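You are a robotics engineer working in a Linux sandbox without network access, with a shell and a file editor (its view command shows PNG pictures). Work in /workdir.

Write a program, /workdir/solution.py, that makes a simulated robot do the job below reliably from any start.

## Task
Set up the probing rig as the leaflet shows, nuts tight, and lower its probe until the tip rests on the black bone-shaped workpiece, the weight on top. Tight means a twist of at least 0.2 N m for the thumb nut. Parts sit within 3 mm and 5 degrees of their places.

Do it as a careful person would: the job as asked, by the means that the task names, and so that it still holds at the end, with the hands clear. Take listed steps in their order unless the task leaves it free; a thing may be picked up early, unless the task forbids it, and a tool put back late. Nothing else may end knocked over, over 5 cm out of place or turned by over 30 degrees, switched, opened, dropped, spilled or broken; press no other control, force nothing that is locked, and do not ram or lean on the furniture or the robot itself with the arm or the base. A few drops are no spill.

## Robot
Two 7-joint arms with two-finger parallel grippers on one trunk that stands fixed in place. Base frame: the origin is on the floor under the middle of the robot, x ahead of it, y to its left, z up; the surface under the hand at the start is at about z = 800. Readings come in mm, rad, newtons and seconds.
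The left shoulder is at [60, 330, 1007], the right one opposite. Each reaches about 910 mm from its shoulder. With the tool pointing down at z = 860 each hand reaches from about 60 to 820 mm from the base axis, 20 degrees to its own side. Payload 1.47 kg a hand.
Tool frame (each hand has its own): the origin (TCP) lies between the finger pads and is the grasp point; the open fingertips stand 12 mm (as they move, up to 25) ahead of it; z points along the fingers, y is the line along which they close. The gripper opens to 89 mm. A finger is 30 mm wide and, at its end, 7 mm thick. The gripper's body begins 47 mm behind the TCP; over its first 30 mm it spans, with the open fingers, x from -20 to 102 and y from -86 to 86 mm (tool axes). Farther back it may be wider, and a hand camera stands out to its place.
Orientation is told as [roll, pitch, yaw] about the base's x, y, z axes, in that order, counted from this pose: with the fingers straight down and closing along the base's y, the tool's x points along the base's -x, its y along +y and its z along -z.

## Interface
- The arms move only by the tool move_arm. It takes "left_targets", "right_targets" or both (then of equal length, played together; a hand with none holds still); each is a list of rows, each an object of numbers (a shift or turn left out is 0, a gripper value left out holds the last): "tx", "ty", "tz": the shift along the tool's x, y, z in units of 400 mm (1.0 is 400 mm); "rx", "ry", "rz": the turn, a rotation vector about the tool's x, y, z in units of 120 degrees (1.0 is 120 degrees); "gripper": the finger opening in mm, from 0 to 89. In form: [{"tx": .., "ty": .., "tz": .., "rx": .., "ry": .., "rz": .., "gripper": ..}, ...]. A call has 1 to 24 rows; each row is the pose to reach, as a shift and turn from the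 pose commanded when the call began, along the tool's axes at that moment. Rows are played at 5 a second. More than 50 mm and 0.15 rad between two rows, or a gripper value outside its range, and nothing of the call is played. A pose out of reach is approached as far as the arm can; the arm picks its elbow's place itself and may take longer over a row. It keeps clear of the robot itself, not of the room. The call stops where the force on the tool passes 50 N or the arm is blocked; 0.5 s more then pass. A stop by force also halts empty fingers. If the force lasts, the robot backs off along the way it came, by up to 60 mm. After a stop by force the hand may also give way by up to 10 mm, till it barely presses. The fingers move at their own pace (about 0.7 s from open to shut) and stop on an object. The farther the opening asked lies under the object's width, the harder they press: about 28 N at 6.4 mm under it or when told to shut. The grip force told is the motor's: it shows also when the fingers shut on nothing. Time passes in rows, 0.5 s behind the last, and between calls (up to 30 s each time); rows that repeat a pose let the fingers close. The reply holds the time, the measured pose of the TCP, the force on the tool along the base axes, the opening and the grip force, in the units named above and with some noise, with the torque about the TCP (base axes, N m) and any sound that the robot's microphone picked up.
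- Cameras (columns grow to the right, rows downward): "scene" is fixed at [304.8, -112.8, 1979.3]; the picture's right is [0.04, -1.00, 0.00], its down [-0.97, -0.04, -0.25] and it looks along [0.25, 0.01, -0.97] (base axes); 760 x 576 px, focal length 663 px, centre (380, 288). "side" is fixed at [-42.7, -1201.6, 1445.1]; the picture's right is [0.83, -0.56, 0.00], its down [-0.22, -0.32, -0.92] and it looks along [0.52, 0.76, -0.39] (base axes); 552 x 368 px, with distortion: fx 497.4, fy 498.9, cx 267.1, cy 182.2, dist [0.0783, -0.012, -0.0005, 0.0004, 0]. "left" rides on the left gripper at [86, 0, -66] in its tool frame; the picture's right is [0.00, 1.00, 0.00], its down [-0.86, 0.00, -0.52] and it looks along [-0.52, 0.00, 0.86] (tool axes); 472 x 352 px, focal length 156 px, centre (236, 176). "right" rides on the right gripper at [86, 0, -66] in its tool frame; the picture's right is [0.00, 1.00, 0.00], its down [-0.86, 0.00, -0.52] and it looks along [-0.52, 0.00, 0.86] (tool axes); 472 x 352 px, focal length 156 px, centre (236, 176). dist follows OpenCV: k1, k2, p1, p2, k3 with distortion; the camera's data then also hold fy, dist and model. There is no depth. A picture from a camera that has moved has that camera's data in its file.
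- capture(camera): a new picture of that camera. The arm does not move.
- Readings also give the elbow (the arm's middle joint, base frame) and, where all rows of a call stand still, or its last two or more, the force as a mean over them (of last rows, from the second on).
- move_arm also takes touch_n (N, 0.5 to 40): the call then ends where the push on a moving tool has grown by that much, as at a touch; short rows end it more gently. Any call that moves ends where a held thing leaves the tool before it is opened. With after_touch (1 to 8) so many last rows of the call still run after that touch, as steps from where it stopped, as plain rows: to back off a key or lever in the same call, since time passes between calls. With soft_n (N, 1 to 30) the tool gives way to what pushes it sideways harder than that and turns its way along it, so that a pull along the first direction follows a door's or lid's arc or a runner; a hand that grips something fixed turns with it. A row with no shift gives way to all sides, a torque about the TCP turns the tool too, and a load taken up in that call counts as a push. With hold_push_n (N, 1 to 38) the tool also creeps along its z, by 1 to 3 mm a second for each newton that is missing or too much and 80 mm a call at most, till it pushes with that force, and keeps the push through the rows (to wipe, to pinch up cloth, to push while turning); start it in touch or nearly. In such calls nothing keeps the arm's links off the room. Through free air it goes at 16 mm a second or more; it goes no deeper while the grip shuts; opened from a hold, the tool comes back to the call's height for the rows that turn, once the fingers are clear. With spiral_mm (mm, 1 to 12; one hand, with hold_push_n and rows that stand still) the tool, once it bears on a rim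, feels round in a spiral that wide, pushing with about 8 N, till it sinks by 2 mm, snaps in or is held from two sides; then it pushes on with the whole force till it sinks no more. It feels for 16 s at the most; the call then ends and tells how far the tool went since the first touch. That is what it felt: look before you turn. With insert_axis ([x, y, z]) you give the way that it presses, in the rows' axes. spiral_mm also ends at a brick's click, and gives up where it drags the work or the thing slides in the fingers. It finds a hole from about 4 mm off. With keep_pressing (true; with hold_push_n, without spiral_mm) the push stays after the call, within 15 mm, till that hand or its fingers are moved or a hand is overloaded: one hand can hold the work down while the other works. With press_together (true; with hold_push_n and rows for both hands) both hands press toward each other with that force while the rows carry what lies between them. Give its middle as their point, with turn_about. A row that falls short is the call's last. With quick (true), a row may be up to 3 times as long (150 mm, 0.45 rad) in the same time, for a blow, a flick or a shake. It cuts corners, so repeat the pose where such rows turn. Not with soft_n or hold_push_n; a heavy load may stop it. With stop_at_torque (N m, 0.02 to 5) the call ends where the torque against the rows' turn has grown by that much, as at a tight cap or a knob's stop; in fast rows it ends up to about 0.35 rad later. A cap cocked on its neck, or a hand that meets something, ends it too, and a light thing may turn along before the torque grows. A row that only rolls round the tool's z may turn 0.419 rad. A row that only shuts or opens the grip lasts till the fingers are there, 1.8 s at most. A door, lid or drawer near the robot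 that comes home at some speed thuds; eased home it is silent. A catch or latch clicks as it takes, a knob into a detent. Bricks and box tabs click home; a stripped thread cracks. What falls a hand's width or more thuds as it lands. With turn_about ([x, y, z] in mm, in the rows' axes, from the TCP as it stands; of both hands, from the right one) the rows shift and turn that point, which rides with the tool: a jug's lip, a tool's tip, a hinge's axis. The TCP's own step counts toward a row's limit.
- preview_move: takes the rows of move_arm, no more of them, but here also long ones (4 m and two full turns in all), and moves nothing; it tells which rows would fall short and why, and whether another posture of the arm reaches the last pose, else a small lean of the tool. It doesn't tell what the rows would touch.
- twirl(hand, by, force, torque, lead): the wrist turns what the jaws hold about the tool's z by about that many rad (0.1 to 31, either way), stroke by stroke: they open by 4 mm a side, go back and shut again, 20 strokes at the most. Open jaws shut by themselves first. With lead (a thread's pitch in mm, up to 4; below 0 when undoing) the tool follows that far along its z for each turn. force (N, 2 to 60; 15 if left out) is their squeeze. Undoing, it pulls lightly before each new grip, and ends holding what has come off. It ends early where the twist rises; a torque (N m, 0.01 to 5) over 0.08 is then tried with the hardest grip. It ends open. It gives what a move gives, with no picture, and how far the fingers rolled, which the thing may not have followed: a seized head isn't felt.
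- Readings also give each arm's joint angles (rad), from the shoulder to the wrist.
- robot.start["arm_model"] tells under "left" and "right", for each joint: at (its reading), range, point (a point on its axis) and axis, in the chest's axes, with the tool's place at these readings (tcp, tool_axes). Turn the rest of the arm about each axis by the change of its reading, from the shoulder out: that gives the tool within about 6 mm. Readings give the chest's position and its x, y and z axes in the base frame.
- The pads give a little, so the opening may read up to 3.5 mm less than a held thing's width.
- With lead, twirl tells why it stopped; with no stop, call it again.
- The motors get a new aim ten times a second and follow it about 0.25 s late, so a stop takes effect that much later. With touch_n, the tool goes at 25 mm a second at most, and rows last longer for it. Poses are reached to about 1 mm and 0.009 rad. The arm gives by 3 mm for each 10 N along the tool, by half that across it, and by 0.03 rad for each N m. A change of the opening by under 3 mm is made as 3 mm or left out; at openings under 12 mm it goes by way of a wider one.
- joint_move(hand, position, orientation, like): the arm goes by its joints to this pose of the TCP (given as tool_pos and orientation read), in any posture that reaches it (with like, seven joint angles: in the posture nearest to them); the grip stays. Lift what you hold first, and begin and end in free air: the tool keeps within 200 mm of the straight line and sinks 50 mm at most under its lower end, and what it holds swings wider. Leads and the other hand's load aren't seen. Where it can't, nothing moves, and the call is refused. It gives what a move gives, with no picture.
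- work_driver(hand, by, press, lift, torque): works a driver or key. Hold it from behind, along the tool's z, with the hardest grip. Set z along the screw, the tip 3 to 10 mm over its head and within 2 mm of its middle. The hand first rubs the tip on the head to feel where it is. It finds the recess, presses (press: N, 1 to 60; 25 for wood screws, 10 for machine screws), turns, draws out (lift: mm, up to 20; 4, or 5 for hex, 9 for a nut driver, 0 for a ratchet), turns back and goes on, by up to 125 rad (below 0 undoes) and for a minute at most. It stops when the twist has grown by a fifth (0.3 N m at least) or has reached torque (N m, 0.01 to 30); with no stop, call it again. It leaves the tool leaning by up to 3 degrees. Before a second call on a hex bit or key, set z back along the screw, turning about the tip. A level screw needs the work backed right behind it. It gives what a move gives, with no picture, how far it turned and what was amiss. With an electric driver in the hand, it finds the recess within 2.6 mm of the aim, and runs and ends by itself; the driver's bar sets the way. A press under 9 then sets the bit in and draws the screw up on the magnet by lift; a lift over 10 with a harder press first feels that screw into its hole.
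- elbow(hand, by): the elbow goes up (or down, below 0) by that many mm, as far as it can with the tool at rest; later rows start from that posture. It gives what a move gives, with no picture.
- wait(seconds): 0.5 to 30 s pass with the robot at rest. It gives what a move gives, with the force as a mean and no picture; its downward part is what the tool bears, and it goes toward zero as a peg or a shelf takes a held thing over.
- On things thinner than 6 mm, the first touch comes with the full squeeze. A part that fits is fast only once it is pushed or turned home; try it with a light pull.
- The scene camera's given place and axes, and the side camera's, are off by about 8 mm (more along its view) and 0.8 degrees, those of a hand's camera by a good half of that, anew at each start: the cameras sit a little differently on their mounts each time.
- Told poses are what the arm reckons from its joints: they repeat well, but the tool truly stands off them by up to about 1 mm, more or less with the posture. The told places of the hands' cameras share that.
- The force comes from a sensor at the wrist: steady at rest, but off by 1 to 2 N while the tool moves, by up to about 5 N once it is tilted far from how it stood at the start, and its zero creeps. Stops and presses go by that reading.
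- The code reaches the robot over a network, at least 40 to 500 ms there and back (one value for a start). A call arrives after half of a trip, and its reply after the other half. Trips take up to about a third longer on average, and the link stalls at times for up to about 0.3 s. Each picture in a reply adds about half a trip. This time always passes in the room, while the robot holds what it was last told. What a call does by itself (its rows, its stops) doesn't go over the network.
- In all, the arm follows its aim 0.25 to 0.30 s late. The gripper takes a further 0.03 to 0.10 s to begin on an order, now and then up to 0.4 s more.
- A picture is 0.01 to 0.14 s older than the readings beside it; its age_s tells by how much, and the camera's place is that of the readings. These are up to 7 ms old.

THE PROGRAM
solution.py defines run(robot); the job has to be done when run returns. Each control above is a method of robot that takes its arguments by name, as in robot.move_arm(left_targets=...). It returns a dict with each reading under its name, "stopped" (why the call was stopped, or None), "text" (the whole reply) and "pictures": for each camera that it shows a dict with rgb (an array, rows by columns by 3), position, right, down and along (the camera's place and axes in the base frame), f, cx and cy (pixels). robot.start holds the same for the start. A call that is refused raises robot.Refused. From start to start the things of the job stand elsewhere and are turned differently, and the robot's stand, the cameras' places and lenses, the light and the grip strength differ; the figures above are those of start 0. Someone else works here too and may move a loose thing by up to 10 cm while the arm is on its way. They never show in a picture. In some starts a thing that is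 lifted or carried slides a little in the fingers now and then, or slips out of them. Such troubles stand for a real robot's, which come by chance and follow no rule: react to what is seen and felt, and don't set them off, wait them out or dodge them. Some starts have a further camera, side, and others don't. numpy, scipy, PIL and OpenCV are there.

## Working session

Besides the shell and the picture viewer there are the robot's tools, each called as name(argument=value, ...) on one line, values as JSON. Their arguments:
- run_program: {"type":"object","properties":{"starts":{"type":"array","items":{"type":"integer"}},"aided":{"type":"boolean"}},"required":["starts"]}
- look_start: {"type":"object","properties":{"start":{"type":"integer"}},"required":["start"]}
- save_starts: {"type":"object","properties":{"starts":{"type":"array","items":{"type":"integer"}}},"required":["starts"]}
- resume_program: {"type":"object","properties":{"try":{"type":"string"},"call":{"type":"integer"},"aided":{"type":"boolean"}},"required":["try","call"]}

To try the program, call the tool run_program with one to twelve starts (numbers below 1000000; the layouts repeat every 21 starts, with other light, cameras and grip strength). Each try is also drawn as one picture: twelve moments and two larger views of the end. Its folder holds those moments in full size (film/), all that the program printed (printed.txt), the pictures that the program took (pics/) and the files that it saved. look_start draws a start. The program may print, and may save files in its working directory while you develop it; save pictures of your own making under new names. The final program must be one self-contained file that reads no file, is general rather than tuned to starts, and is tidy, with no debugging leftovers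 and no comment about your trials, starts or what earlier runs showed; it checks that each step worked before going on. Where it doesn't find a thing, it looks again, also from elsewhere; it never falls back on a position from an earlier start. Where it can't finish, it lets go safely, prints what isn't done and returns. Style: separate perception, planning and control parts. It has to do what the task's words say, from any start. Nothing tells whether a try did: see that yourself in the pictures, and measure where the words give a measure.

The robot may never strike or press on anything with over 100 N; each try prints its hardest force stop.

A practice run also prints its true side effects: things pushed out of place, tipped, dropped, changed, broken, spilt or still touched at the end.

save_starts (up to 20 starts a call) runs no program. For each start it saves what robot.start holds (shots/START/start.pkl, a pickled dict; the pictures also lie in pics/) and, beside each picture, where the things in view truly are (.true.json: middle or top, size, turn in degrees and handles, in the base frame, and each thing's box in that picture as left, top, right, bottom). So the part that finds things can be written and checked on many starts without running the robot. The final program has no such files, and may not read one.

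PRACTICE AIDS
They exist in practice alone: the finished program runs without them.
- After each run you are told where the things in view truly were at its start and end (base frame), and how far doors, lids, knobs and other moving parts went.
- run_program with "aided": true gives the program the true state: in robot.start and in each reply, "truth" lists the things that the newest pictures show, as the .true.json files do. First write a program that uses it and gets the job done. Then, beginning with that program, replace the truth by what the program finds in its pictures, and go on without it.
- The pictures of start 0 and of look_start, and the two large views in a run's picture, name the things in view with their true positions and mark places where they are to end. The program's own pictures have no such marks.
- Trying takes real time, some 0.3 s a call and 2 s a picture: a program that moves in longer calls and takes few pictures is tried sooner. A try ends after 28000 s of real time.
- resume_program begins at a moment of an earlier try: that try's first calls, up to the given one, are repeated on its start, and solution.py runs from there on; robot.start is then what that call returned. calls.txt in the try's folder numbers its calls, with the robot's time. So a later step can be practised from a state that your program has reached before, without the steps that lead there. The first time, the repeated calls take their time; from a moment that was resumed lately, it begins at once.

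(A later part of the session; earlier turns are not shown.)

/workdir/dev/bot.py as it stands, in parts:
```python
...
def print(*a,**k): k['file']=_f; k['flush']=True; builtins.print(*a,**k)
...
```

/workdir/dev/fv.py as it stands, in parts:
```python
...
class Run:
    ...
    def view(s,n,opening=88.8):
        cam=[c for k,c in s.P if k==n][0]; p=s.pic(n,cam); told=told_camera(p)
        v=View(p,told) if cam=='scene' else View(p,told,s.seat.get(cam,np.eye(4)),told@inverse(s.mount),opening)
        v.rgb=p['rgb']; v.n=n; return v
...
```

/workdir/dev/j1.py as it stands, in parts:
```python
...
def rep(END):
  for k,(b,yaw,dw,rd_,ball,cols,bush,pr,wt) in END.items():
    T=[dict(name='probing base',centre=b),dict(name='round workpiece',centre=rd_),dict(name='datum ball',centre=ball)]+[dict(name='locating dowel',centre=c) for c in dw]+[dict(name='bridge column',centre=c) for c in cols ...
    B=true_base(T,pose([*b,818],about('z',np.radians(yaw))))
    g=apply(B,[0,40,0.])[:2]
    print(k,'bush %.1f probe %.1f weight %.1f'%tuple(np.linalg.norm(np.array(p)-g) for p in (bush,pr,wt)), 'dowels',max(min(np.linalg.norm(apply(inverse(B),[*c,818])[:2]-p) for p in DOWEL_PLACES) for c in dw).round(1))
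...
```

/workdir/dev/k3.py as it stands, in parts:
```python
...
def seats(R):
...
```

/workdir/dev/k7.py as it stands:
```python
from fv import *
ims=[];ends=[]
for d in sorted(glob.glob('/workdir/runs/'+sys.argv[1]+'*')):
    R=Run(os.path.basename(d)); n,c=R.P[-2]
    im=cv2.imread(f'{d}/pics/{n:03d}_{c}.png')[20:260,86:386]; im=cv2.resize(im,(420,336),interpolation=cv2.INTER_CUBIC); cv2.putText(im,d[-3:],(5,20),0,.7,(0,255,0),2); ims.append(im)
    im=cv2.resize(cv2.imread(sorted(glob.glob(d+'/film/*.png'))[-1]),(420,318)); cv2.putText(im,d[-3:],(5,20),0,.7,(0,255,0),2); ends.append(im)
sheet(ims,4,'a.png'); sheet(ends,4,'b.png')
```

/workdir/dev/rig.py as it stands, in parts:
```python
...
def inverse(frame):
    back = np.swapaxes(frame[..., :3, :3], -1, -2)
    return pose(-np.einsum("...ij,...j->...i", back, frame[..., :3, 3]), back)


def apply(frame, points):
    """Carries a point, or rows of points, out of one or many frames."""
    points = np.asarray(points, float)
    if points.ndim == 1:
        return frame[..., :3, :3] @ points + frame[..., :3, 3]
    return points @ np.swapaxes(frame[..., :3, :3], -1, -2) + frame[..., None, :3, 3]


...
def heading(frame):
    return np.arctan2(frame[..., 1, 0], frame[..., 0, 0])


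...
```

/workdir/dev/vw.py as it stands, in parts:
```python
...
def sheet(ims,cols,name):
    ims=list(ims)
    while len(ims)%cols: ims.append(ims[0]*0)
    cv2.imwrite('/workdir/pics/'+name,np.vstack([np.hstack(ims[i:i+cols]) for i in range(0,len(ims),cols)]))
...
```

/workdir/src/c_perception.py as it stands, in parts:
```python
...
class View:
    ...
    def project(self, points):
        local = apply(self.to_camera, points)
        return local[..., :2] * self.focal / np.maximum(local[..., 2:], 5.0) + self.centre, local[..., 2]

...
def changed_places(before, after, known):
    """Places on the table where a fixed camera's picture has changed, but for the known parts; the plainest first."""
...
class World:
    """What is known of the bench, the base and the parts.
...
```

View /workdir/pics/a.png

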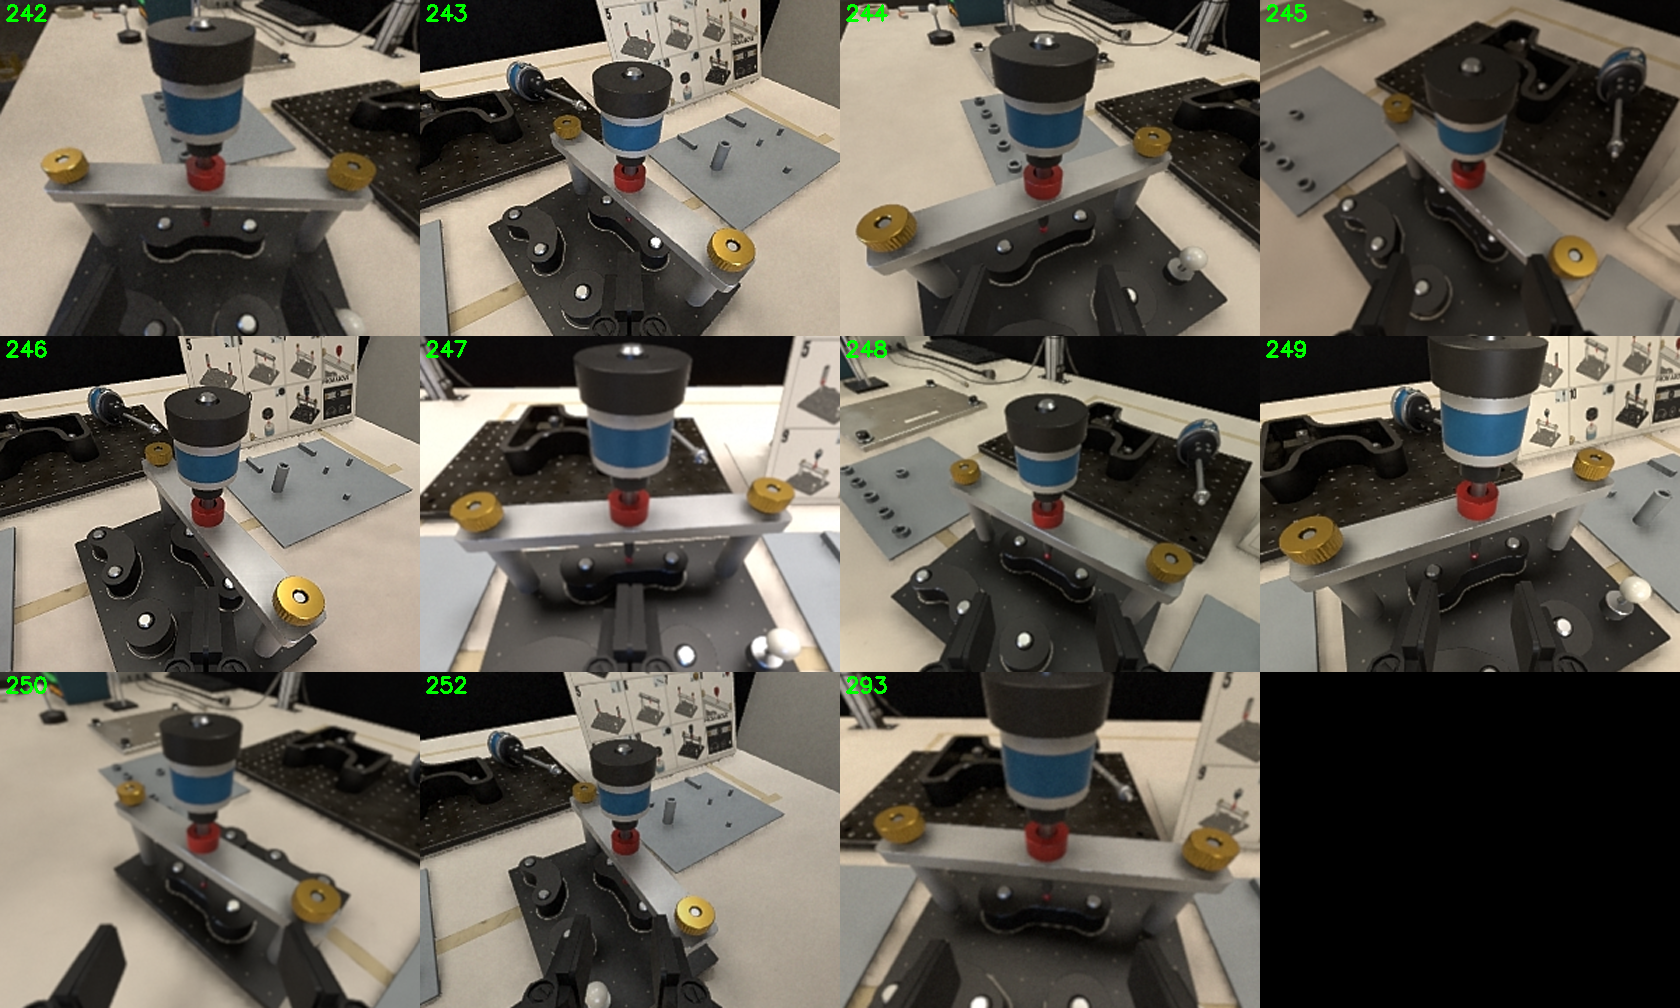

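View /workdir/pics/b.png

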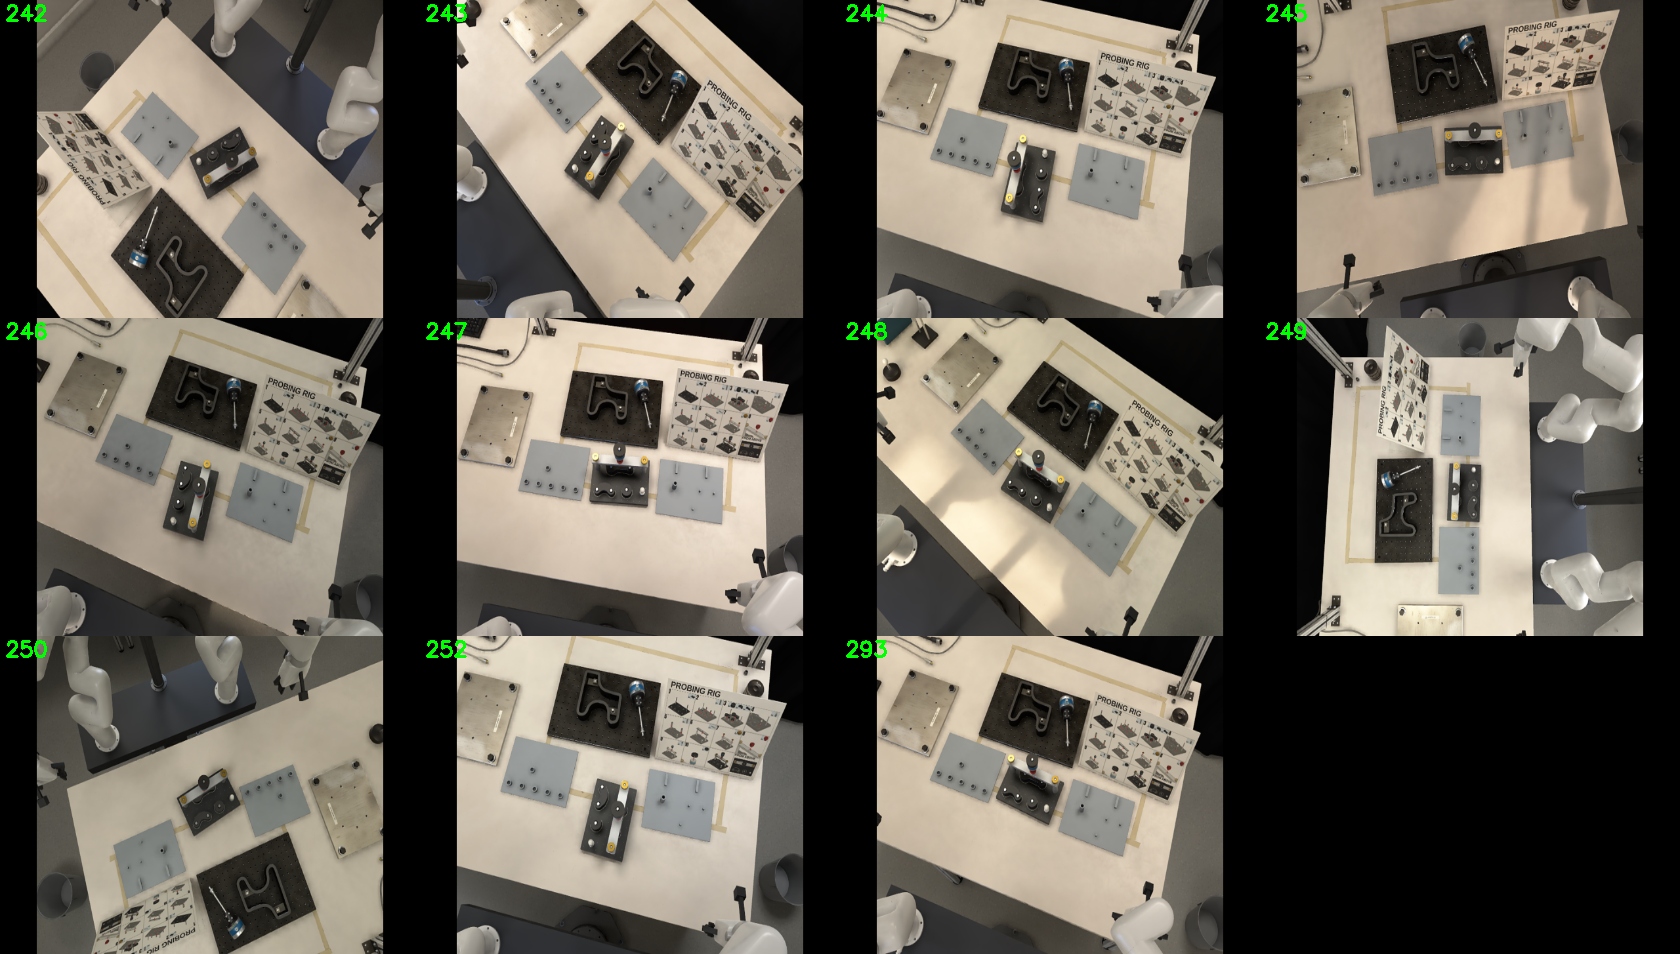

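run_program(starts=[253,254,255,256,257,258,259,260,261,262])

```text
start 253: the program ran to its end; ended at 2032 s after 1234 calls; force stops 0; side effects: none; picture: runs/058_start253/film.png
truly, at the start (base frame, mm): probing base middle [560.0, 65.0, 858.0], turned -90.0 degrees; locating dowel middle [490.0, 475.0, 827.0], turned -90.0 degrees; locating dowel middle [473.0, 367.0, 827.0], turned 26.0 degrees; locating dowel middle [521.0, 502.0, 827.0], turned -16.0 degrees; locating dowel middle [566.0, 339.0, 827.0], turned -117.0 degrees; locating dowel middle [434.0, 301.0, 806.0], turned 90.0 degrees; bone-shaped workpiece middle [668.0, 462.0, 819.0], turned -121.0 degrees; bowed workpiece middle [628.0, 285.0, 819.0], turned -90.0 degrees; round workpiece middle [561.0, 428.0, 819.0], turned 163.0 degrees; datum ball middle [485.0, 519.0, 828.0], turned 108.0 degrees; bridge column middle [403.0, -319.0, 811.0], turned 92.0 degrees; bridge column middle [588.0, -366.0, 842.0], turned -37.0 degrees; probe bridge middle [635.0, -235.0, 822.0], turned -90.0 degrees; guide bush middle [576.0, -130.0, 818.0], turned -98.0 degrees; plunger probe middle [516.0, -120.0, 830.0], turned 154.0 degrees; probe weight middle [525.0, -388.0, 811.0], turned 47.0 degrees
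truly, at the end (base frame, mm): probing base middle [560.0, 65.0, 858.0], turned -90.0 degrees; locating dowel middle [508.0, 97.0, 827.0], turned -133.0 degrees; locating dowel middle [600.0, 25.0, 827.0], turned 86.0 degrees; locating dowel middle [508.0, 157.0, 827.0], turned -62.0 degrees; locating dowel middle [600.0, 105.0, 827.0], turned -177.0 degrees; locating dowel middle [515.0, 33.0, 827.0], turned -37.0 degrees; bone-shaped workpiece middle [600.0, 68.0, 831.0], turned -90.0 degrees; bowed workpiece middle [516.0, 127.0, 831.0], turned -89.0 degrees; round workpiece middle [516.0, 33.0, 831.0], turned 102.0 degrees; datum ball middle [515.0, -33.0, 835.0], turned 32.0 degrees; bridge column middle [600.0, 165.0, 854.0], turned -149.0 degrees; bridge column middle [600.0, -35.0, 854.0], turned 170.0 degrees; probe bridge middle [600.0, 65.0, 896.0], turned -90.0 degrees; guide bush middle [600.0, 65.0, 904.0], turned 117.0 degrees; plunger probe middle [601.0, 66.0, 917.0], turned 121.0 degrees; probe weight middle [602.0, 66.0, 981.0], turned 135.0 degrees
Trying again: the column slipped
Trying again: the probe slipped
The rig is set up.

start 254: the program ran to its end; ended at 1658 s after 945 calls; force stops 0; side effects: none; picture: runs/058_start254/film.png
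truly, at the start (base frame, mm): probing base middle [595.0, -60.0, 858.0], turned -14.0 degrees; locating dowel middle [732.0, 211.0, 827.0], turned -163.0 degrees; locating dowel middle [732.0, 277.0, 827.0], turned -46.0 degrees; locating dowel middle [568.0, 245.0, 827.0], turned -73.0 degrees; locating dowel middle [541.0, 301.0, 821.0], turned -41.0 degrees; locating dowel middle [682.0, 285.0, 827.0], turned -65.0 degrees; bone-shaped workpiece middle [670.0, 394.0, 819.0], turned -180.0 degrees; bowed workpiece middle [723.0, 122.0, 819.0], turned 142.0 degrees; round workpiece middle [615.0, 187.0, 819.0], turned -3.0 degrees; datum ball middle [631.0, 320.0, 834.0], turned 77.0 degrees; bridge column middle [658.0, -286.0, 842.0], turned 51.0 degrees; bridge column middle [572.0, -376.0, 842.0], turned -156.0 degrees; probe bridge middle [735.0, -335.0, 822.0], turned -90.0 degrees; guide bush middle [569.0, -286.0, 818.0], turned 159.0 degrees; plunger probe middle [616.0, -215.0, 827.0], turned -103.0 degrees; probe weight middle [564.0, -468.0, 813.0], turned -22.0 degrees
truly, at the end (base frame, mm): probing base middle [577.0, -74.0, 858.0], turned -20.0 degrees; locating dowel middle [592.0, -127.0, 827.0], turned 161.0 degrees; locating dowel middle [628.0, -50.0, 827.0], turned 142.0 degrees; locating dowel middle [529.0, -112.0, 827.0], turned -109.0 degrees; locating dowel middle [553.0, -22.0, 827.0], turned -76.0 degrees; locating dowel middle [473.0, -91.0, 827.0], turned -116.0 degrees; bone-shaped workpiece middle [588.0, -35.0, 831.0], turned -20.0 degrees; bowed workpiece middle [504.0, -94.0, 831.0], turned -20.0 degrees; round workpiece middle [593.0, -127.0, 831.0], turned 5.0 degrees; datum ball middle [654.0, -149.0, 835.0], turned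 58.0 degrees; bridge column middle [685.0, -70.0, 854.0], turned 67.0 degrees; bridge column middle [496.0, -1.0, 854.0], turned -125.0 degrees; probe bridge middle [591.0, -36.0, 896.0], turned -20.0 degrees; guide bush middle [590.0, -36.0, 904.0], turned 154.0 degrees; plunger probe middle [590.0, -35.0, 917.0], turned 111.0 degrees; probe weight middle [589.0, -35.0, 981.0], turned 24.0 degrees
The rig is set up.

start 255: the program ran to its end; ended at 1681 s after 1047 calls; force stops 0; side effects: none; picture: runs/058_start255/film.png
truly, at the start (base frame, mm): probing base middle [549.0, 13.0, 858.0], turned 7.0 degrees; locating dowel middle [707.0, 318.0, 827.0], turned -42.0 degrees; locating dowel middle [674.0, 318.0, 827.0], turned -72.0 degrees; locating dowel middle [563.0, 365.0, 827.0], turned -73.0 degrees; locating dowel middle [645.0, 379.0, 827.0], turned 11.0 degrees; locating dowel middle [576.0, 317.0, 827.0], turned -88.0 degrees; bone-shaped workpiece middle [642.0, 465.0, 818.0], turned -168.0 degrees; bowed workpiece middle [631.0, 216.0, 819.0], turned 67.0 degrees; round workpiece middle [713.0, 368.0, 819.0], turned -92.0 degrees; datum ball middle [717.0, 193.0, 834.0], turned 51.0 degrees; bridge column middle [545.0, -219.0, 842.0], turned 25.0 degrees; bridge column middle [714.0, -131.0, 836.0], turned -25.0 degrees; probe bridge middle [685.0, -285.0, 822.0], turned -90.0 degrees; guide bush middle [625.0, -374.0, 818.0], turned -93.0 degrees; plunger probe middle [609.0, -216.0, 879.0], turned -90.0 degrees; probe weight middle [498.0, -410.0, 812.0], turned 114.0 degrees
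truly, at the end (base frame, mm): probing base middle [549.0, 13.0, 858.0], turned 7.0 degrees; locating dowel middle [465.0, -50.0, 827.0], turned -87.0 degrees; locating dowel middle [584.0, 57.0, 827.0], turned 153.0 degrees; locating dowel middle [587.0, -28.0, 827.0], turned -103.0 degrees; locating dowel middle [505.0, 47.0, 827.0], turned -19.0 degrees; locating dowel middle [524.0, -43.0, 827.0], turned -132.0 degrees; bone-shaped workpiece middle [541.0, 52.0, 831.0], turned 7.0 degrees; bowed workpiece middle [494.0, -40.0, 831.0], turned 7.0 degrees; round workpiece middle [587.0, -29.0, 831.0], turned -120.0 degrees; datum ball middle [652.0, -20.0, 835.0], turned 83.0 degrees; bridge column middle [644.0, 65.0, 854.0], turned 42.0 degrees; bridge column middle [445.0, 40.0, 854.0], turned 6.0 degrees; probe bridge middle [544.0, 53.0, 896.0], turned -173.0 degrees; guide bush middle [544.0, 52.0, 904.0], turned 78.0 degrees; plunger probe middle [544.0, 51.0, 917.0], turned -130.0 degrees; probe weight middle [545.0, 51.0, 981.0], turned 157.0 degrees
Trying again: the guide bush is not where it was
The rig is set up.

start 256: the program ran to its end; ended at 2867 s after 1700 calls; force stops 0; side effects: none; picture: runs/058_start256/film.png
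truly, at the start (base frame, mm): probing base middle [483.0, 132.0, 858.0], turned -9.0 degrees; locating dowel middle [457.0, 488.0, 827.0], turned 34.0 degrees; locating dowel middle [671.0, 318.0, 821.0], turned 107.0 degrees; locating dowel middle [444.0, 368.0, 821.0], turned 17.0 degrees; locating dowel middle [433.0, 267.0, 806.0], turned 109.0 degrees; locating dowel middle [540.0, 491.0, 827.0], turned 79.0 degrees; bone-shaped workpiece middle [650.0, 517.0, 819.0], turned 93.0 degrees; bowed workpiece middle [546.0, 307.0, 819.0], turned 91.0 degrees; round workpiece middle [544.0, 394.0, 819.0], turned 174.0 degrees; datum ball middle [443.0, 530.0, 828.0], turned 8.0 degrees; bridge column middle [539.0, -251.0, 817.0], turned -144.0 degrees; bridge column middle [541.0, -369.0, 811.0], turned -5.0 degrees; probe bridge middle [635.0, -185.0, 822.0], turned -90.0 degrees; guide bush middle [578.0, -33.0, 813.0], turned 101.0 degrees; plunger probe middle [533.0, -173.0, 824.0], turned -35.0 degrees; probe weight middle [464.0, -303.0, 813.0], turned -114.0 degrees
truly, at the end (base frame, mm): probing base middle [483.0, 132.0, 858.0], turned -9.0 degrees; locating dowel middle [529.0, 166.0, 827.0], turned -149.0 degrees; locating dowel middle [384.0, 95.0, 827.0], turned 28.0 degrees; locating dowel middle [449.0, 178.0, 827.0], turned -29.0 degrees; locating dowel middle [508.0, 83.0, 827.0], turned 154.0 degrees; locating dowel middle [443.0, 85.0, 827.0], turned 33.0 degrees; bone-shaped workpiece middle [485.0, 172.0, 831.0], turned -9.0 degrees; bowed workpiece middle [415.0, 97.0, 831.0], turned -9.0 degrees; round workpiece middle [508.0, 82.0, 831.0], turned 134.0 degrees; datum ball middle [573.0, 73.0, 835.0], turned -65.0 degrees; bridge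 column middle [587.0, 157.0, 854.0], turned -98.0 degrees; bridge column middle [389.0, 187.0, 854.0], turned -175.0 degrees; probe bridge middle [488.0, 172.0, 896.0], turned 171.0 degrees; guide bush middle [488.0, 172.0, 904.0], turned 158.0 degrees; plunger probe middle [488.0, 171.0, 917.0], turned 11.0 degrees; probe weight middle [488.0, 170.0, 981.0], turned -79.0 degrees
Trying again: the round workpiece is not where it was
The rig is set up.

start 257: the program ran to its end; ended at 7799 s after 4844 calls; force stops 0; side effects: none; picture: runs/058_start257/film.png
truly, at the start (base frame, mm): probing base middle [536.0, 73.0, 858.0], turned -90.0 degrees; locating dowel middle [463.0, 298.0, 827.0], turned -1.0 degrees; locating dowel middle [458.0, 330.0, 827.0], turned 27.0 degrees; locating dowel middle [516.0, 207.0, 818.0], turned 137.0 degrees; locating dowel middle [444.0, 452.0, 821.0], turned -81.0 degrees; locating dowel middle [515.0, 331.0, 827.0], turned 141.0 degrees; bone-shaped workpiece middle [630.0, 429.0, 819.0], turned -90.0 degrees; bowed workpiece middle [637.0, 278.0, 819.0], turned 110.0 degrees; round workpiece middle [567.0, 432.0, 819.0], turned 70.0 degrees; datum ball middle [476.0, 561.0, 811.0], turned -176.0 degrees; bridge column middle [422.0, -160.0, 811.0], turned -90.0 degrees; bridge column middle [536.0, -313.0, 842.0], turned 77.0 degrees; probe bridge middle [641.0, -280.0, 822.0], turned 81.0 degrees; guide bush middle [445.0, -297.0, 813.0], turned -179.0 degrees; plunger probe middle [549.0, -259.0, 827.0], turned 73.0 degrees; probe weight middle [440.0, -373.0, 810.0], turned 58.0 degrees
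truly, at the end (base frame, mm): probing base middle [536.0, 73.0, 858.0], turned -90.0 degrees; locating dowel middle [484.0, 105.0, 827.0], turned -21.0 degrees; locating dowel middle [576.0, 32.0, 827.0], turned 145.0 degrees; locating dowel middle [491.0, 41.0, 827.0], turned -105.0 degrees; locating dowel middle [577.0, 113.0, 827.0], turned -157.0 degrees; locating dowel middle [485.0, 165.0, 827.0], turned 109.0 degrees; bone-shaped workpiece middle [576.0, 76.0, 831.0], turned -90.0 degrees; bowed workpiece middle [492.0, 135.0, 831.0], turned -92.0 degrees; round workpiece middle [492.0, 41.0, 831.0], turned 10.0 degrees; datum ball middle [491.0, -25.0, 835.0], turned 144.0 degrees; bridge column middle [576.0, -28.0, 854.0], turned 48.0 degrees; bridge column middle [577.0, 173.0, 854.0], turned 121.0 degrees; probe bridge middle [576.0, 73.0, 896.0], turned -91.0 degrees; guide bush middle [445.0, -297.0, 813.0], turned -179.0 degrees; plunger probe middle [545.0, -271.0, 827.0], turned 73.0 degrees; probe weight middle [440.0, -373.0, 810.0], turned 58.0 degrees
Trying again: the dowel slipped
Trying again: the bone-shaped workpiece slipped
Trying again: the bridge slipped
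Trying again: the thumb nut slipped
Trying again: the thumb nut was not found
Trying again: the thumb nut was not found
Trying again: the thumb nut was not found
Trying again: the thumb nut was not found
Trying again: the thumb nut was not found
Trying again: the thumb nut was not found
Trying again: the thumb nut was not found
Trying again: the thumb nut was not found
Trying again: the thumb nut was not found
Trying again: the thumb nut was not found
Trying again: the thumb nut was not found
Trying again: the thumb nut was not found
Trying again: the thumb nut was not found
Trying again: the thumb nut was not found
Trying again: the thumb nut was not found
Giving up: the thumb nut was not found
Not done: placing a thumb nut, placing a guide bush, placing a probe, placing a weight

start 258: the program ran to its end; ended at 1936 s after 1152 calls; force stops 0; side effects: none; picture: runs/058_start258/film.png
truly, at the start (base frame, mm): probing base middle [660.0, -35.0, 858.0], turned -90.0 degrees; locating dowel middle [534.0, 186.0, 806.0], turned -96.0 degrees; locating dowel middle [641.0, 239.0, 827.0], turned 158.0 degrees; locating dowel middle [629.0, 274.0, 827.0], turned 46.0 degrees; locating dowel middle [775.0, 256.0, 821.0], turned -122.0 degrees; locating dowel middle [679.0, 217.0, 827.0], turned 35.0 degrees; bone-shaped workpiece middle [745.0, 353.0, 819.0], turned 151.0 degrees; bowed workpiece middle [728.0, 185.0, 819.0], turned -90.0 degrees; round workpiece middle [562.0, 135.0, 819.0], turned 115.0 degrees; datum ball middle [516.0, 384.0, 811.0], turned -87.0 degrees; bridge column middle [638.0, -356.0, 842.0], turned -128.0 degrees; bridge column middle [513.0, -394.0, 811.0], turned 90.0 degrees; probe bridge middle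 [735.0, -335.0, 822.0], turned -90.0 degrees; guide bush middle [684.0, -184.0, 813.0], turned -73.0 degrees; plunger probe middle [583.0, -298.0, 827.0], turned 138.0 degrees; probe weight middle [594.0, -485.0, 811.0], turned 10.0 degrees
truly, at the end (base frame, mm): probing base middle [652.0, -30.0, 858.0], turned -86.0 degrees; locating dowel middle [598.0, -2.0, 827.0], turned 128.0 degrees; locating dowel middle [695.0, -67.0, 827.0], turned 161.0 degrees; locating dowel middle [610.0, -66.0, 827.0], turned 110.0 degrees; locating dowel middle [593.0, 57.0, 827.0], turned -148.0 degrees; locating dowel middle [689.0, 12.0, 827.0], turned 84.0 degrees; bone-shaped workpiece middle [692.0, -24.0, 831.0], turned -86.0 degrees; bowed workpiece middle [603.0, 28.0, 831.0], turned -86.0 degrees; round workpiece middle [610.0, -66.0, 831.0], turned 104.0 degrees; datum ball middle [614.0, -131.0, 835.0], turned -156.0 degrees; bridge column middle [684.0, 72.0, 854.0], turned -97.0 degrees; bridge column middle [700.0, -127.0, 854.0], turned 55.0 degrees; probe bridge middle [692.0, -27.0, 896.0], turned 94.0 degrees; guide bush middle [691.0, -27.0, 904.0], turned 82.0 degrees; plunger probe middle [691.0, -28.0, 917.0], turned 64.0 degrees; probe weight middle [691.0, -29.0, 981.0], turned 90.0 degrees
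Trying again: the dowel slipped
Trying again: the bone-shaped workpiece slipped
The rig is set up.

start 259: the program ran to its end; ended at 2723 s after 1479 calls; force stops 0; side effects: none; picture: runs/058_start259/film.png
truly, at the start (base frame, mm): probing base middle [624.0, 58.0, 858.0], turned 177.0 degrees; locating dowel middle [734.0, 328.0, 827.0], turned 58.0 degrees; locating dowel middle [664.0, 494.0, 827.0], turned -5.0 degrees; locating dowel middle [598.0, 464.0, 821.0], turned -150.0 degrees; locating dowel middle [670.0, 409.0, 827.0], turned 143.0 degrees; locating dowel middle [606.0, 304.0, 827.0], turned 37.0 degrees; bone-shaped workpiece middle [830.0, 476.0, 817.0], turned 60.0 degrees; bowed workpiece middle [778.0, 285.0, 819.0], turned -90.0 degrees; round workpiece middle [705.0, 270.0, 819.0], turned -90.0 degrees; datum ball middle [638.0, 183.0, 811.0], turned 11.0 degrees; bridge column middle [660.0, -181.0, 842.0], turned 91.0 degrees; bridge column middle [734.0, -321.0, 842.0], turned -96.0 degrees; probe bridge middle [792.0, -303.0, 822.0], turned -90.0 degrees; guide bush middle [697.0, -221.0, 819.0], turned -89.0 degrees; plunger probe middle [711.0, -68.0, 821.0], turned 71.0 degrees; probe weight middle [729.0, -389.0, 811.0], turned 105.0 degrees
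truly, at the end (base frame, mm): probing base middle [584.0, 78.0, 858.0], turned 177.0 degrees; locating dowel middle [619.0, 129.0, 827.0], turned 63.0 degrees; locating dowel middle [554.0, 125.0, 827.0], turned -26.0 degrees; locating dowel middle [542.0, 40.0, 827.0], turned 168.0 degrees; locating dowel middle [679.0, 126.0, 827.0], turned 133.0 degrees; locating dowel middle [622.0, 36.0, 827.0], turned -116.0 degrees; bone-shaped workpiece middle [586.0, 38.0, 831.0], turned 177.0 degrees; bowed workpiece middle [649.0, 120.0, 831.0], turned 177.0 degrees; round workpiece middle [555.0, 125.0, 831.0], turned -89.0 degrees; datum ball middle [488.0, 128.0, 835.0], turned -117.0 degrees; bridge column middle [682.0, 34.0, 854.0], turned 105.0 degrees; bridge column middle [483.0, 44.0, 854.0], turned -56.0 degrees; probe bridge middle [582.0, 39.0, 896.0], turned -3.0 degrees; guide bush middle [582.0, 39.0, 904.0], turned -17.0 degrees; plunger probe middle [582.0, 40.0, 917.0], turned -108.0 degrees; probe weight middle [581.0, 41.0, 981.0], turned 22.0 degrees
Trying again: the dowel slipped
Trying again: the fingers did not get hold of the dowel
Trying again: the fingers did not get hold of the dowel
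Trying again: the fingers did not get hold of the dowel
Trying again: the thumb nut slipped
The rig is set up.

start 260: the program ran to its end; ended at 2034 s after 1134 calls; force stops 0; side effects: none; picture: runs/058_start260/film.png
truly, at the start (base frame, mm): probing base middle [459.0, -83.0, 858.0], turned -157.0 degrees; locating dowel middle [503.0, 393.0, 821.0], turned -68.0 degrees; locating dowel middle [460.0, 284.0, 827.0], turned 141.0 degrees; locating dowel middle [686.0, 250.0, 806.0], turned 90.0 degrees; locating dowel middle [463.0, 54.0, 806.0], turned 163.0 degrees; locating dowel middle [581.0, 206.0, 827.0], turned -145.0 degrees; bone-shaped workpiece middle [621.0, 325.0, 819.0], turned -24.0 degrees; bowed workpiece middle [625.0, 120.0, 819.0], turned -73.0 degrees; round workpiece middle [555.0, 120.0, 819.0], turned -90.0 degrees; datum ball middle [540.0, 189.0, 834.0], turned 27.0 degrees; bridge column middle [651.0, -579.0, 811.0], turned -180.0 degrees; bridge column middle [576.0, -392.0, 842.0], turned 26.0 degrees; probe bridge middle [635.0, -385.0, 822.0], turned -90.0 degrees; guide bush middle [456.0, -403.0, 818.0], turned -21.0 degrees; plunger probe middle [467.0, -335.0, 827.0], turned 97.0 degrees; probe weight middle [468.0, -488.0, 813.0], turned 135.0 degrees
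truly, at the end (base frame, mm): probing base middle [459.0, -83.0, 858.0], turned -157.0 degrees; locating dowel middle [511.0, -105.0, 827.0], turned 158.0 degrees; locating dowel middle [437.0, -135.0, 827.0], turned 172.0 degrees; locating dowel middle [469.0, -23.0, 827.0], turned 76.0 degrees; locating dowel middle [412.0, -54.0, 827.0], turned -131.0 degrees; locating dowel middle [524.0, 0.0, 827.0], turned -159.0 degrees; bone-shaped workpiece middle [478.0, -118.0, 831.0], turned -158.0 degrees; bowed workpiece middle [499.0, -19.0, 831.0], turned -157.0 degrees; round workpiece middle [413.0, -53.0, 831.0], turned -119.0 degrees; datum ball middle [352.0, -79.0, 835.0], turned 12.0 degrees; bridge column middle [382.0, -158.0, 854.0], turned 141.0 degrees; bridge column middle [566.0, -81.0, 854.0], turned 57.0 degrees; probe bridge middle [474.0, -120.0, 896.0], turned 23.0 degrees; guide bush middle [475.0, -120.0, 904.0], turned -166.0 degrees; plunger probe middle [476.0, -120.0, 917.0], turned -104.0 degrees; probe weight middle [476.0, -119.0, 981.0], turned 180.0 degrees
Trying again: the dowel is not seen in its place
Trying again: the probe slipped
The rig is set up.

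start 261: the program ran to its end; ended at 2262 s after 1225 calls; force stops 0; side effects: none; picture: runs/058_start261/film.png
truly, at the start (base frame, mm): probing base middle [660.0, 65.0, 858.0], turned -90.0 degrees; locating dowel middle [616.0, 332.0, 827.0], turned -100.0 degrees; locating dowel middle [644.0, 354.0, 827.0], turned -90.0 degrees; locating dowel middle [620.0, 519.0, 821.0], turned 16.0 degrees; locating dowel middle [772.0, 275.0, 821.0], turned 85.0 degrees; locating dowel middle [643.0, 474.0, 827.0], turned -123.0 degrees; bone-shaped workpiece middle [772.0, 456.0, 818.0], turned -92.0 degrees; bowed workpiece middle [728.0, 285.0, 819.0], turned -90.0 degrees; round workpiece middle [641.0, 229.0, 819.0], turned 13.0 degrees; datum ball middle [709.0, 518.0, 828.0], turned 90.0 degrees; bridge column middle [637.0, -235.0, 842.0], turned -2.0 degrees; bridge column middle [681.0, -329.0, 842.0], turned 40.0 degrees; probe bridge middle [731.0, -258.0, 822.0], turned 92.0 degrees; guide bush middle [630.0, -352.0, 818.0], turned -133.0 degrees; plunger probe middle [647.0, -117.0, 832.0], turned -139.0 degrees; probe weight middle [551.0, -384.0, 811.0], turned 152.0 degrees
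truly, at the end (base frame, mm): probing base middle [639.0, 56.0, 858.0], turned -101.0 degrees; locating dowel middle [589.0, 33.0, 827.0], turned -125.0 degrees; locating dowel middle [671.0, 10.0, 827.0], turned 4.0 degrees; locating dowel middle [605.0, 156.0, 827.0], turned -41.0 degrees; locating dowel middle [685.0, 88.0, 827.0], turned -1.0 degrees; locating dowel middle [594.0, 97.0, 827.0], turned -177.0 degrees; bone-shaped workpiece middle [678.0, 53.0, 831.0], turned -101.0 degrees; bowed workpiece middle [607.0, 125.0, 831.0], turned -101.0 degrees; round workpiece middle [589.0, 33.0, 831.0], turned 78.0 degrees; datum ball middle [577.0, -32.0, 835.0], turned -23.0 degrees; bridge column middle [660.0, -50.0, 854.0], turned 13.0 degrees; bridge column middle [696.0, 148.0, 854.0], turned 71.0 degrees; probe bridge middle [678.0, 49.0, 896.0], turned 79.0 degrees; guide bush middle [678.0, 49.0, 903.0], turned -35.0 degrees; plunger probe middle [678.0, 48.0, 917.0], turned 40.0 degrees; probe weight middle [678.0, 48.0, 981.0], turned -65.0 degrees
Trying again: the probe is not where it was
The rig is set up.

start 262: the program ran to its end; ended at 1808 s after 926 calls; force stops 0; side effects: none; picture: runs/058_start262/film.png
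truly, at the start (base frame, mm): probing base middle [578.0, -23.0, 858.0], turned 180.0 degrees; locating dowel middle [724.0, 259.0, 821.0], turned -112.0 degrees; locating dowel middle [531.0, 403.0, 827.0], turned 3.0 degrees; locating dowel middle [508.0, 304.0, 827.0], turned -71.0 degrees; locating dowel middle [506.0, 131.0, 827.0], turned 155.0 degrees; locating dowel middle [484.0, 205.0, 806.0], turned -105.0 degrees; bone-shaped workpiece middle [617.0, 390.0, 819.0], turned -143.0 degrees; bowed workpiece middle [678.0, 185.0, 819.0], turned -90.0 degrees; round workpiece middle [582.0, 187.0, 819.0], turned 158.0 degrees; datum ball middle [597.0, 253.0, 834.0], turned 8.0 degrees; bridge column middle [493.0, -486.0, 836.0], turned 1.0 degrees; bridge column middle [446.0, -251.0, 811.0], turned -92.0 degrees; probe bridge middle [685.0, -335.0, 822.0], turned -90.0 degrees; guide bush middle [586.0, -209.0, 818.0], turned 29.0 degrees; plunger probe middle [598.0, -318.0, 827.0], turned 126.0 degrees; probe weight middle [511.0, -362.0, 813.0], turned -99.0 degrees
truly, at the end (base frame, mm): probing base middle [578.0, -23.0, 858.0], turned 180.0 degrees; locating dowel middle [670.0, 28.0, 827.0], turned -135.0 degrees; locating dowel middle [610.0, 28.0, 827.0], turned -42.0 degrees; locating dowel middle [618.0, -63.0, 827.0], turned 135.0 degrees; locating dowel middle [538.0, -63.0, 827.0], turned 141.0 degrees; locating dowel middle [547.0, 22.0, 827.0], turned -61.0 degrees; bone-shaped workpiece middle [582.0, -64.0, 831.0], turned 180.0 degrees; bowed workpiece middle [641.0, 21.0, 831.0], turned -180.0 degrees; round workpiece middle [547.0, 22.0, 831.0], turned -172.0 degrees; datum ball middle [481.0, 22.0, 835.0], turned -21.0 degrees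; bridge column middle [678.0, -63.0, 854.0], turned 47.0 degrees; bridge column middle [478.0, -62.0, 854.0], turned 93.0 degrees; probe bridge middle [578.0, -63.0, 896.0], turned 0.0 degrees; guide bush middle [578.0, -63.0, 904.0], turned 45.0 degrees; plunger probe middle [579.0, -63.0, 917.0], turned -169.0 degrees; probe weight middle [580.0, -63.0, 981.0], turned -68.0 degrees
Trying again: the column is not seen in its place
Trying again: the thumb nut slipped
The rig is set up.
```

```bash
cd /workdir/dev; cat > k8.py <<'X'
from j1 import rep
END={
253:((560,65),-90,[(508,97),(600,25),(508,157),(600,105),(515,33)],(516,33),(515,-33),[(600,165),(600,-35)],(600,65),(601,66),(602,66)),
254:((577,-74),-20,[(592,-127),(628,-50),(529,-112),(553,-22),(473,-91)],(593,-127),(654,-149),[(685,-70),(496,-1)],(590,-36),(590,-35),(589,-35)),
255:((549,13),7,[(465,-50),(584,57),(587,-28),(505,47),(524,-43)],(587,-29),(652,-20),[(644,65),(445,40)],(544,52),(544,51),(545,51)),
256:((483,132),-9,[(529,166),(384,95),(449,178),(508,83),(443,85)],(508,82),(573,73),[(587,157),(389,187)],(488,172),(488,171),(488,170)),
258:((652,-30),-86,[(598,-2),(695,-67),(610,-66),(593,57),(689,12)],(610,-66),(614,-131),[(684,72),(700,-127)],(691,-27),(691,-28),(691,-29)),
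259:((584,78),177,[(619,129),(554,125),(542,40),(679,126),(622,36)],(555,125),(488,128),[(682,34),(483,44)],(582,39),(582,40),(581,41)),
260:((459,-83),-157,[(511,-105),(437,-135),(469,-23),(412,-54),(524,0)],(413,-53),(352,-79),[(382,-158),(566,-81)],(475,-120),(476,-120),(476,-119)),
261:((639,56),-101,[(589,33),(671,10),(605,156),(685,88),(594,97)],(589,33),(577,-32),[(660,-50),(696,148)],(678,49),(678,48),(678,48)),
262:((578,-23),180,[(670,28),(610,28),(618,-63),(538,-63),(547,22)],(547,22),(481,22),[(678,-63),(478,-62)],(578,-63),(579,-63),(580,-63)),
}
rep(END)
X
python3 k8.py; python3 k7.py 058; python3 - <<'X'
from fv import *
R=Run('058_start257'); print([n for n,c in R.P if c=='scene']); print(len(R.P)); print(sorted(os.listdir(R.d+'/film')))
S=[n for n,c in R.P if c=='scene']
print([(n,c[0]) for n,c in R.P if S[2]-260<n<S[2]+5])
X
```

```text
253 bush 0.0 probe 1.4 weight 2.2 dowels 0.0
254 bush 0.7 probe 1.2 weight 2.0 dowels 0.5
255 bush 0.6 probe 1.4 weight 1.5 dowels 0.6
256 bush 0.9 probe 1.1 weight 1.9 dowels 0.7
258 bush 1.0 probe 1.2 weight 1.9 dowels 0.6
259 bush 0.7 probe 1.7 weight 2.9 dowels 0.5
260 bush 0.7 probe 1.7 weight 2.0 dowels 0.4
261 bush 0.4 probe 0.9 weight 0.9 dowels 0.6
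262 bush 0.2 probe 1.0 weight 2.0 dowels 0.8
[0, 5, 890, 1130, 1341, 1674, 1914, 2150, 2360, 2690, 2928, 3163, 3373, 3701, 3939, 4174, 4383, 4711]
1152
['00_0s.png', '01_194s.png', '02_535s.png', '03_1246s.png', '04_1810s.png', '05_2819s.png', '06_3400s.png', '07_4266s.png', '08_5012s.png', '09_6227s.png', '10_6904s.png', '11_7799s.png']
[(635, 'l'), (638, 'l'), (645, 'r'), (648, 'r'), (659, 'r'), (662, 'r'), (666, 'r'), (669, 'r'), (672, 'r'), (676, 'r'), (679, 'r'), (682, 'r'), (688, 'r'), (691, 'r'), (713, 'r'), (716, 'r'), (725, 'r'), (728, 'r'), (738, 'r'), (741, 'r'), (749, 'l'), (752, 'l'), (764, 'l'), (767, 'l'), (770, 'l'), (773, 'l'), (776, 'l'), (782, 'l'), (785, 'l'), (794, 'l'), (797, 'l'), (805, 'l'), (808, 'l'), (813, 'l'), (890, 's'), (894, 'l')]
```

View /workdir/runs/058_start257/film.png

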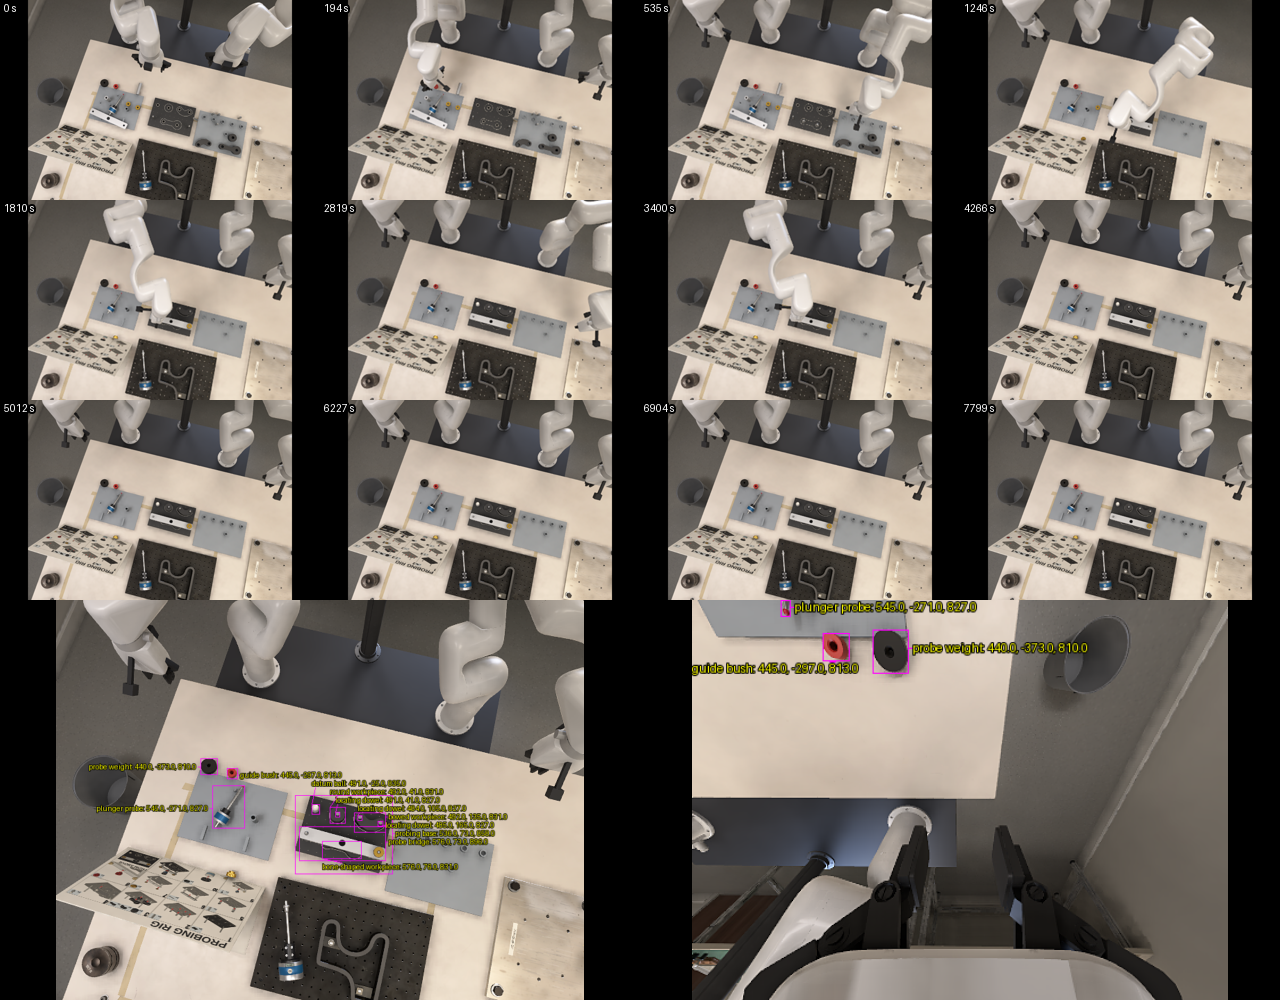

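```bash
cd /workdir/dev && cp ../pics/a.png ../pics/c.png; grep -n "BENCH_CLUTTER" -B12 -A6 ../src/b_shapes.py | head -60; grep -n "^NUT" -A2 ../src/b_shapes.py; cat > k9.py <<'X'
from k3 import *
R=Run('058_start257'); seats(R)
sc=R.view(5); w0=World(sc); bench=w0.bench; print('bench',bench[:3,3],np.degrees(heading(bench)))
s2=R.view(890); ch=changed_places(sc,s2,[]); print(ch[:12], apply(inverse(bench),ch[:12]))
c=[p for p in ch if apply(inverse(bench),p)[0]>120 and p[1]<-120][0]; print('nut about',c)
ims=[];N=[]
for n,cam in R.P:
    if 690<n<1350 and cam!='scene':
        v=R.view(n,40); px,dp=v.project(c)
        if 20<px[0]<450 and 20<px[1]<300 and 30<dp and np.linalg.norm(c-v.eye)<300:
            N.append(n); x,y=px.astype(int); im=np.pad(v.rgb,((60,60),(60,60),(0,0)))[y:y+120,x:x+120,::-1]; im=cv2.resize(im,(300,300),interpolation=cv2.INTER_CUBIC); cv2.putText(im,f'{n} {cam[0]}',(5,20),0,.7,(0,255,0),2); ims.append(im)
print(N); sheet(ims[:20],5,'a.png')
X
python3 k9.py
```

```text
276-
277-# The bench's frame has its origin on the table top, midway between the places of the two trays.
278-TABLE_LEVEL, TRAY_HEIGHT = 800.0, 6.0
279-TRAY_PLACES = [(0.0, 300.0), (0.0, -300.0)]
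280-TRAY_OUTLINE = rectangle(-105, 105, -140, 140)
281-BOARD_OUTLINE = rectangle(135, 435, -143, 307) @ about("z", -0.0215)[:2, :2] + [7.7, -2.5]
282-TABLE_OUTLINE = rectangle(-380, 450, -625, 760)
283-TRAY = Flat("tray", [TRAY_OUTLINE], TRAY_HEIGHT, coarse_step=14.0)
284-BOARD = Flat("breadboard", [BOARD_OUTLINE], 14.5, coarse_step=14.0)
285-BENCH = Flat("bench", [TRAY_OUTLINE + place for place in TRAY_PLACES] + [BOARD_OUTLINE], TRAY_HEIGHT,
286-             spots=lattice([160, 200], [-110, 80, 270]), tone=DARK, coarse_step=30.0)
287-PLATE = Flat("steel plate", [rectangle(-20, 312, 483, 775)], 16.0)
288:BENCH_CLUTTER = ([prism(rectangle(200, 435, -143, 210), 15.0, 95.0)]
289-                 + [prism(circle(19.0, (x, 513), 12), 16.0, 34.0) for x in (5, 288)]
290-                 + [prism(rectangle(x, x + 8, -590, -158), 0.0, min(300.0, (x - 142) * 1.9))
291-                    for x in range(150, 330, 8)])
292-SOCKET = Turned("socket", [(0, 8, 10.0, METAL)], bore=6.8)
293-TUBE = Turned("tube", [(0, 42, 9.5, METAL)], bore=6.0)
294-PEG = Turned("peg", [(0, 12, 4.0, METAL)])
210:NUT = Turned("thumb nut", [(0, 5.5, 7.0, BRASS), (5.5, 16, 13.5, BRASS)], bore=4.0)
211-BUSH = Turned("guide bush", [(0, 11, 8.0, RED), (11, 25, 14.0, RED)], bore=5.8)
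212-PROBE = Turned("probe", [(10, 85, 5.0, METAL), (85, 101, 11.0, DARK), (101, 106.3, 21.0, METAL),
bench [570.61  77.09 800.  ] 0.035304072551844666
[[ 574.09    8.31  812.  ]
 [ 576.3   159.33  812.  ]
 [ 214.47  602.07  812.  ]
 [ 576.39  448.17  812.  ]
 [ 639.03  481.11  812.  ]
 [ 661.13  267.47  812.  ]
 [ 643.19 -297.98  812.  ]
 [ 545.89 -118.66  812.  ]
 [ 662.19 -187.18  812.  ]
 [ 740.19 -190.2   812.  ]
 [ 494.72  560.18  812.  ]
 [ 455.46  465.02  812.  ]] [[   3.43  -68.78   12.  ]
 [   5.74   82.24   12.  ]
 [-355.81  525.2    12.  ]
 [   6.01  371.07   12.  ]
 [  68.67  403.98   12.  ]
 [  90.63  190.32   12.  ]
 [  72.35 -375.11   12.  ]
 [ -24.84 -195.74   12.  ]
 [  91.42 -264.33   12.  ]
 [ 169.42 -267.4    12.  ]
 [ -75.59  483.14   12.  ]
 [-114.91  388.     12.  ]]
nut about [ 740.19 -190.2   812.  ]
[691, 912, 915, 918, 921, 924, 1043, 1047, 1105, 1151, 1154, 1157, 1160, 1163, 1265, 1268, 1272, 1317]
cp: cannot stat '../pics/a.png': No such file or directory
```

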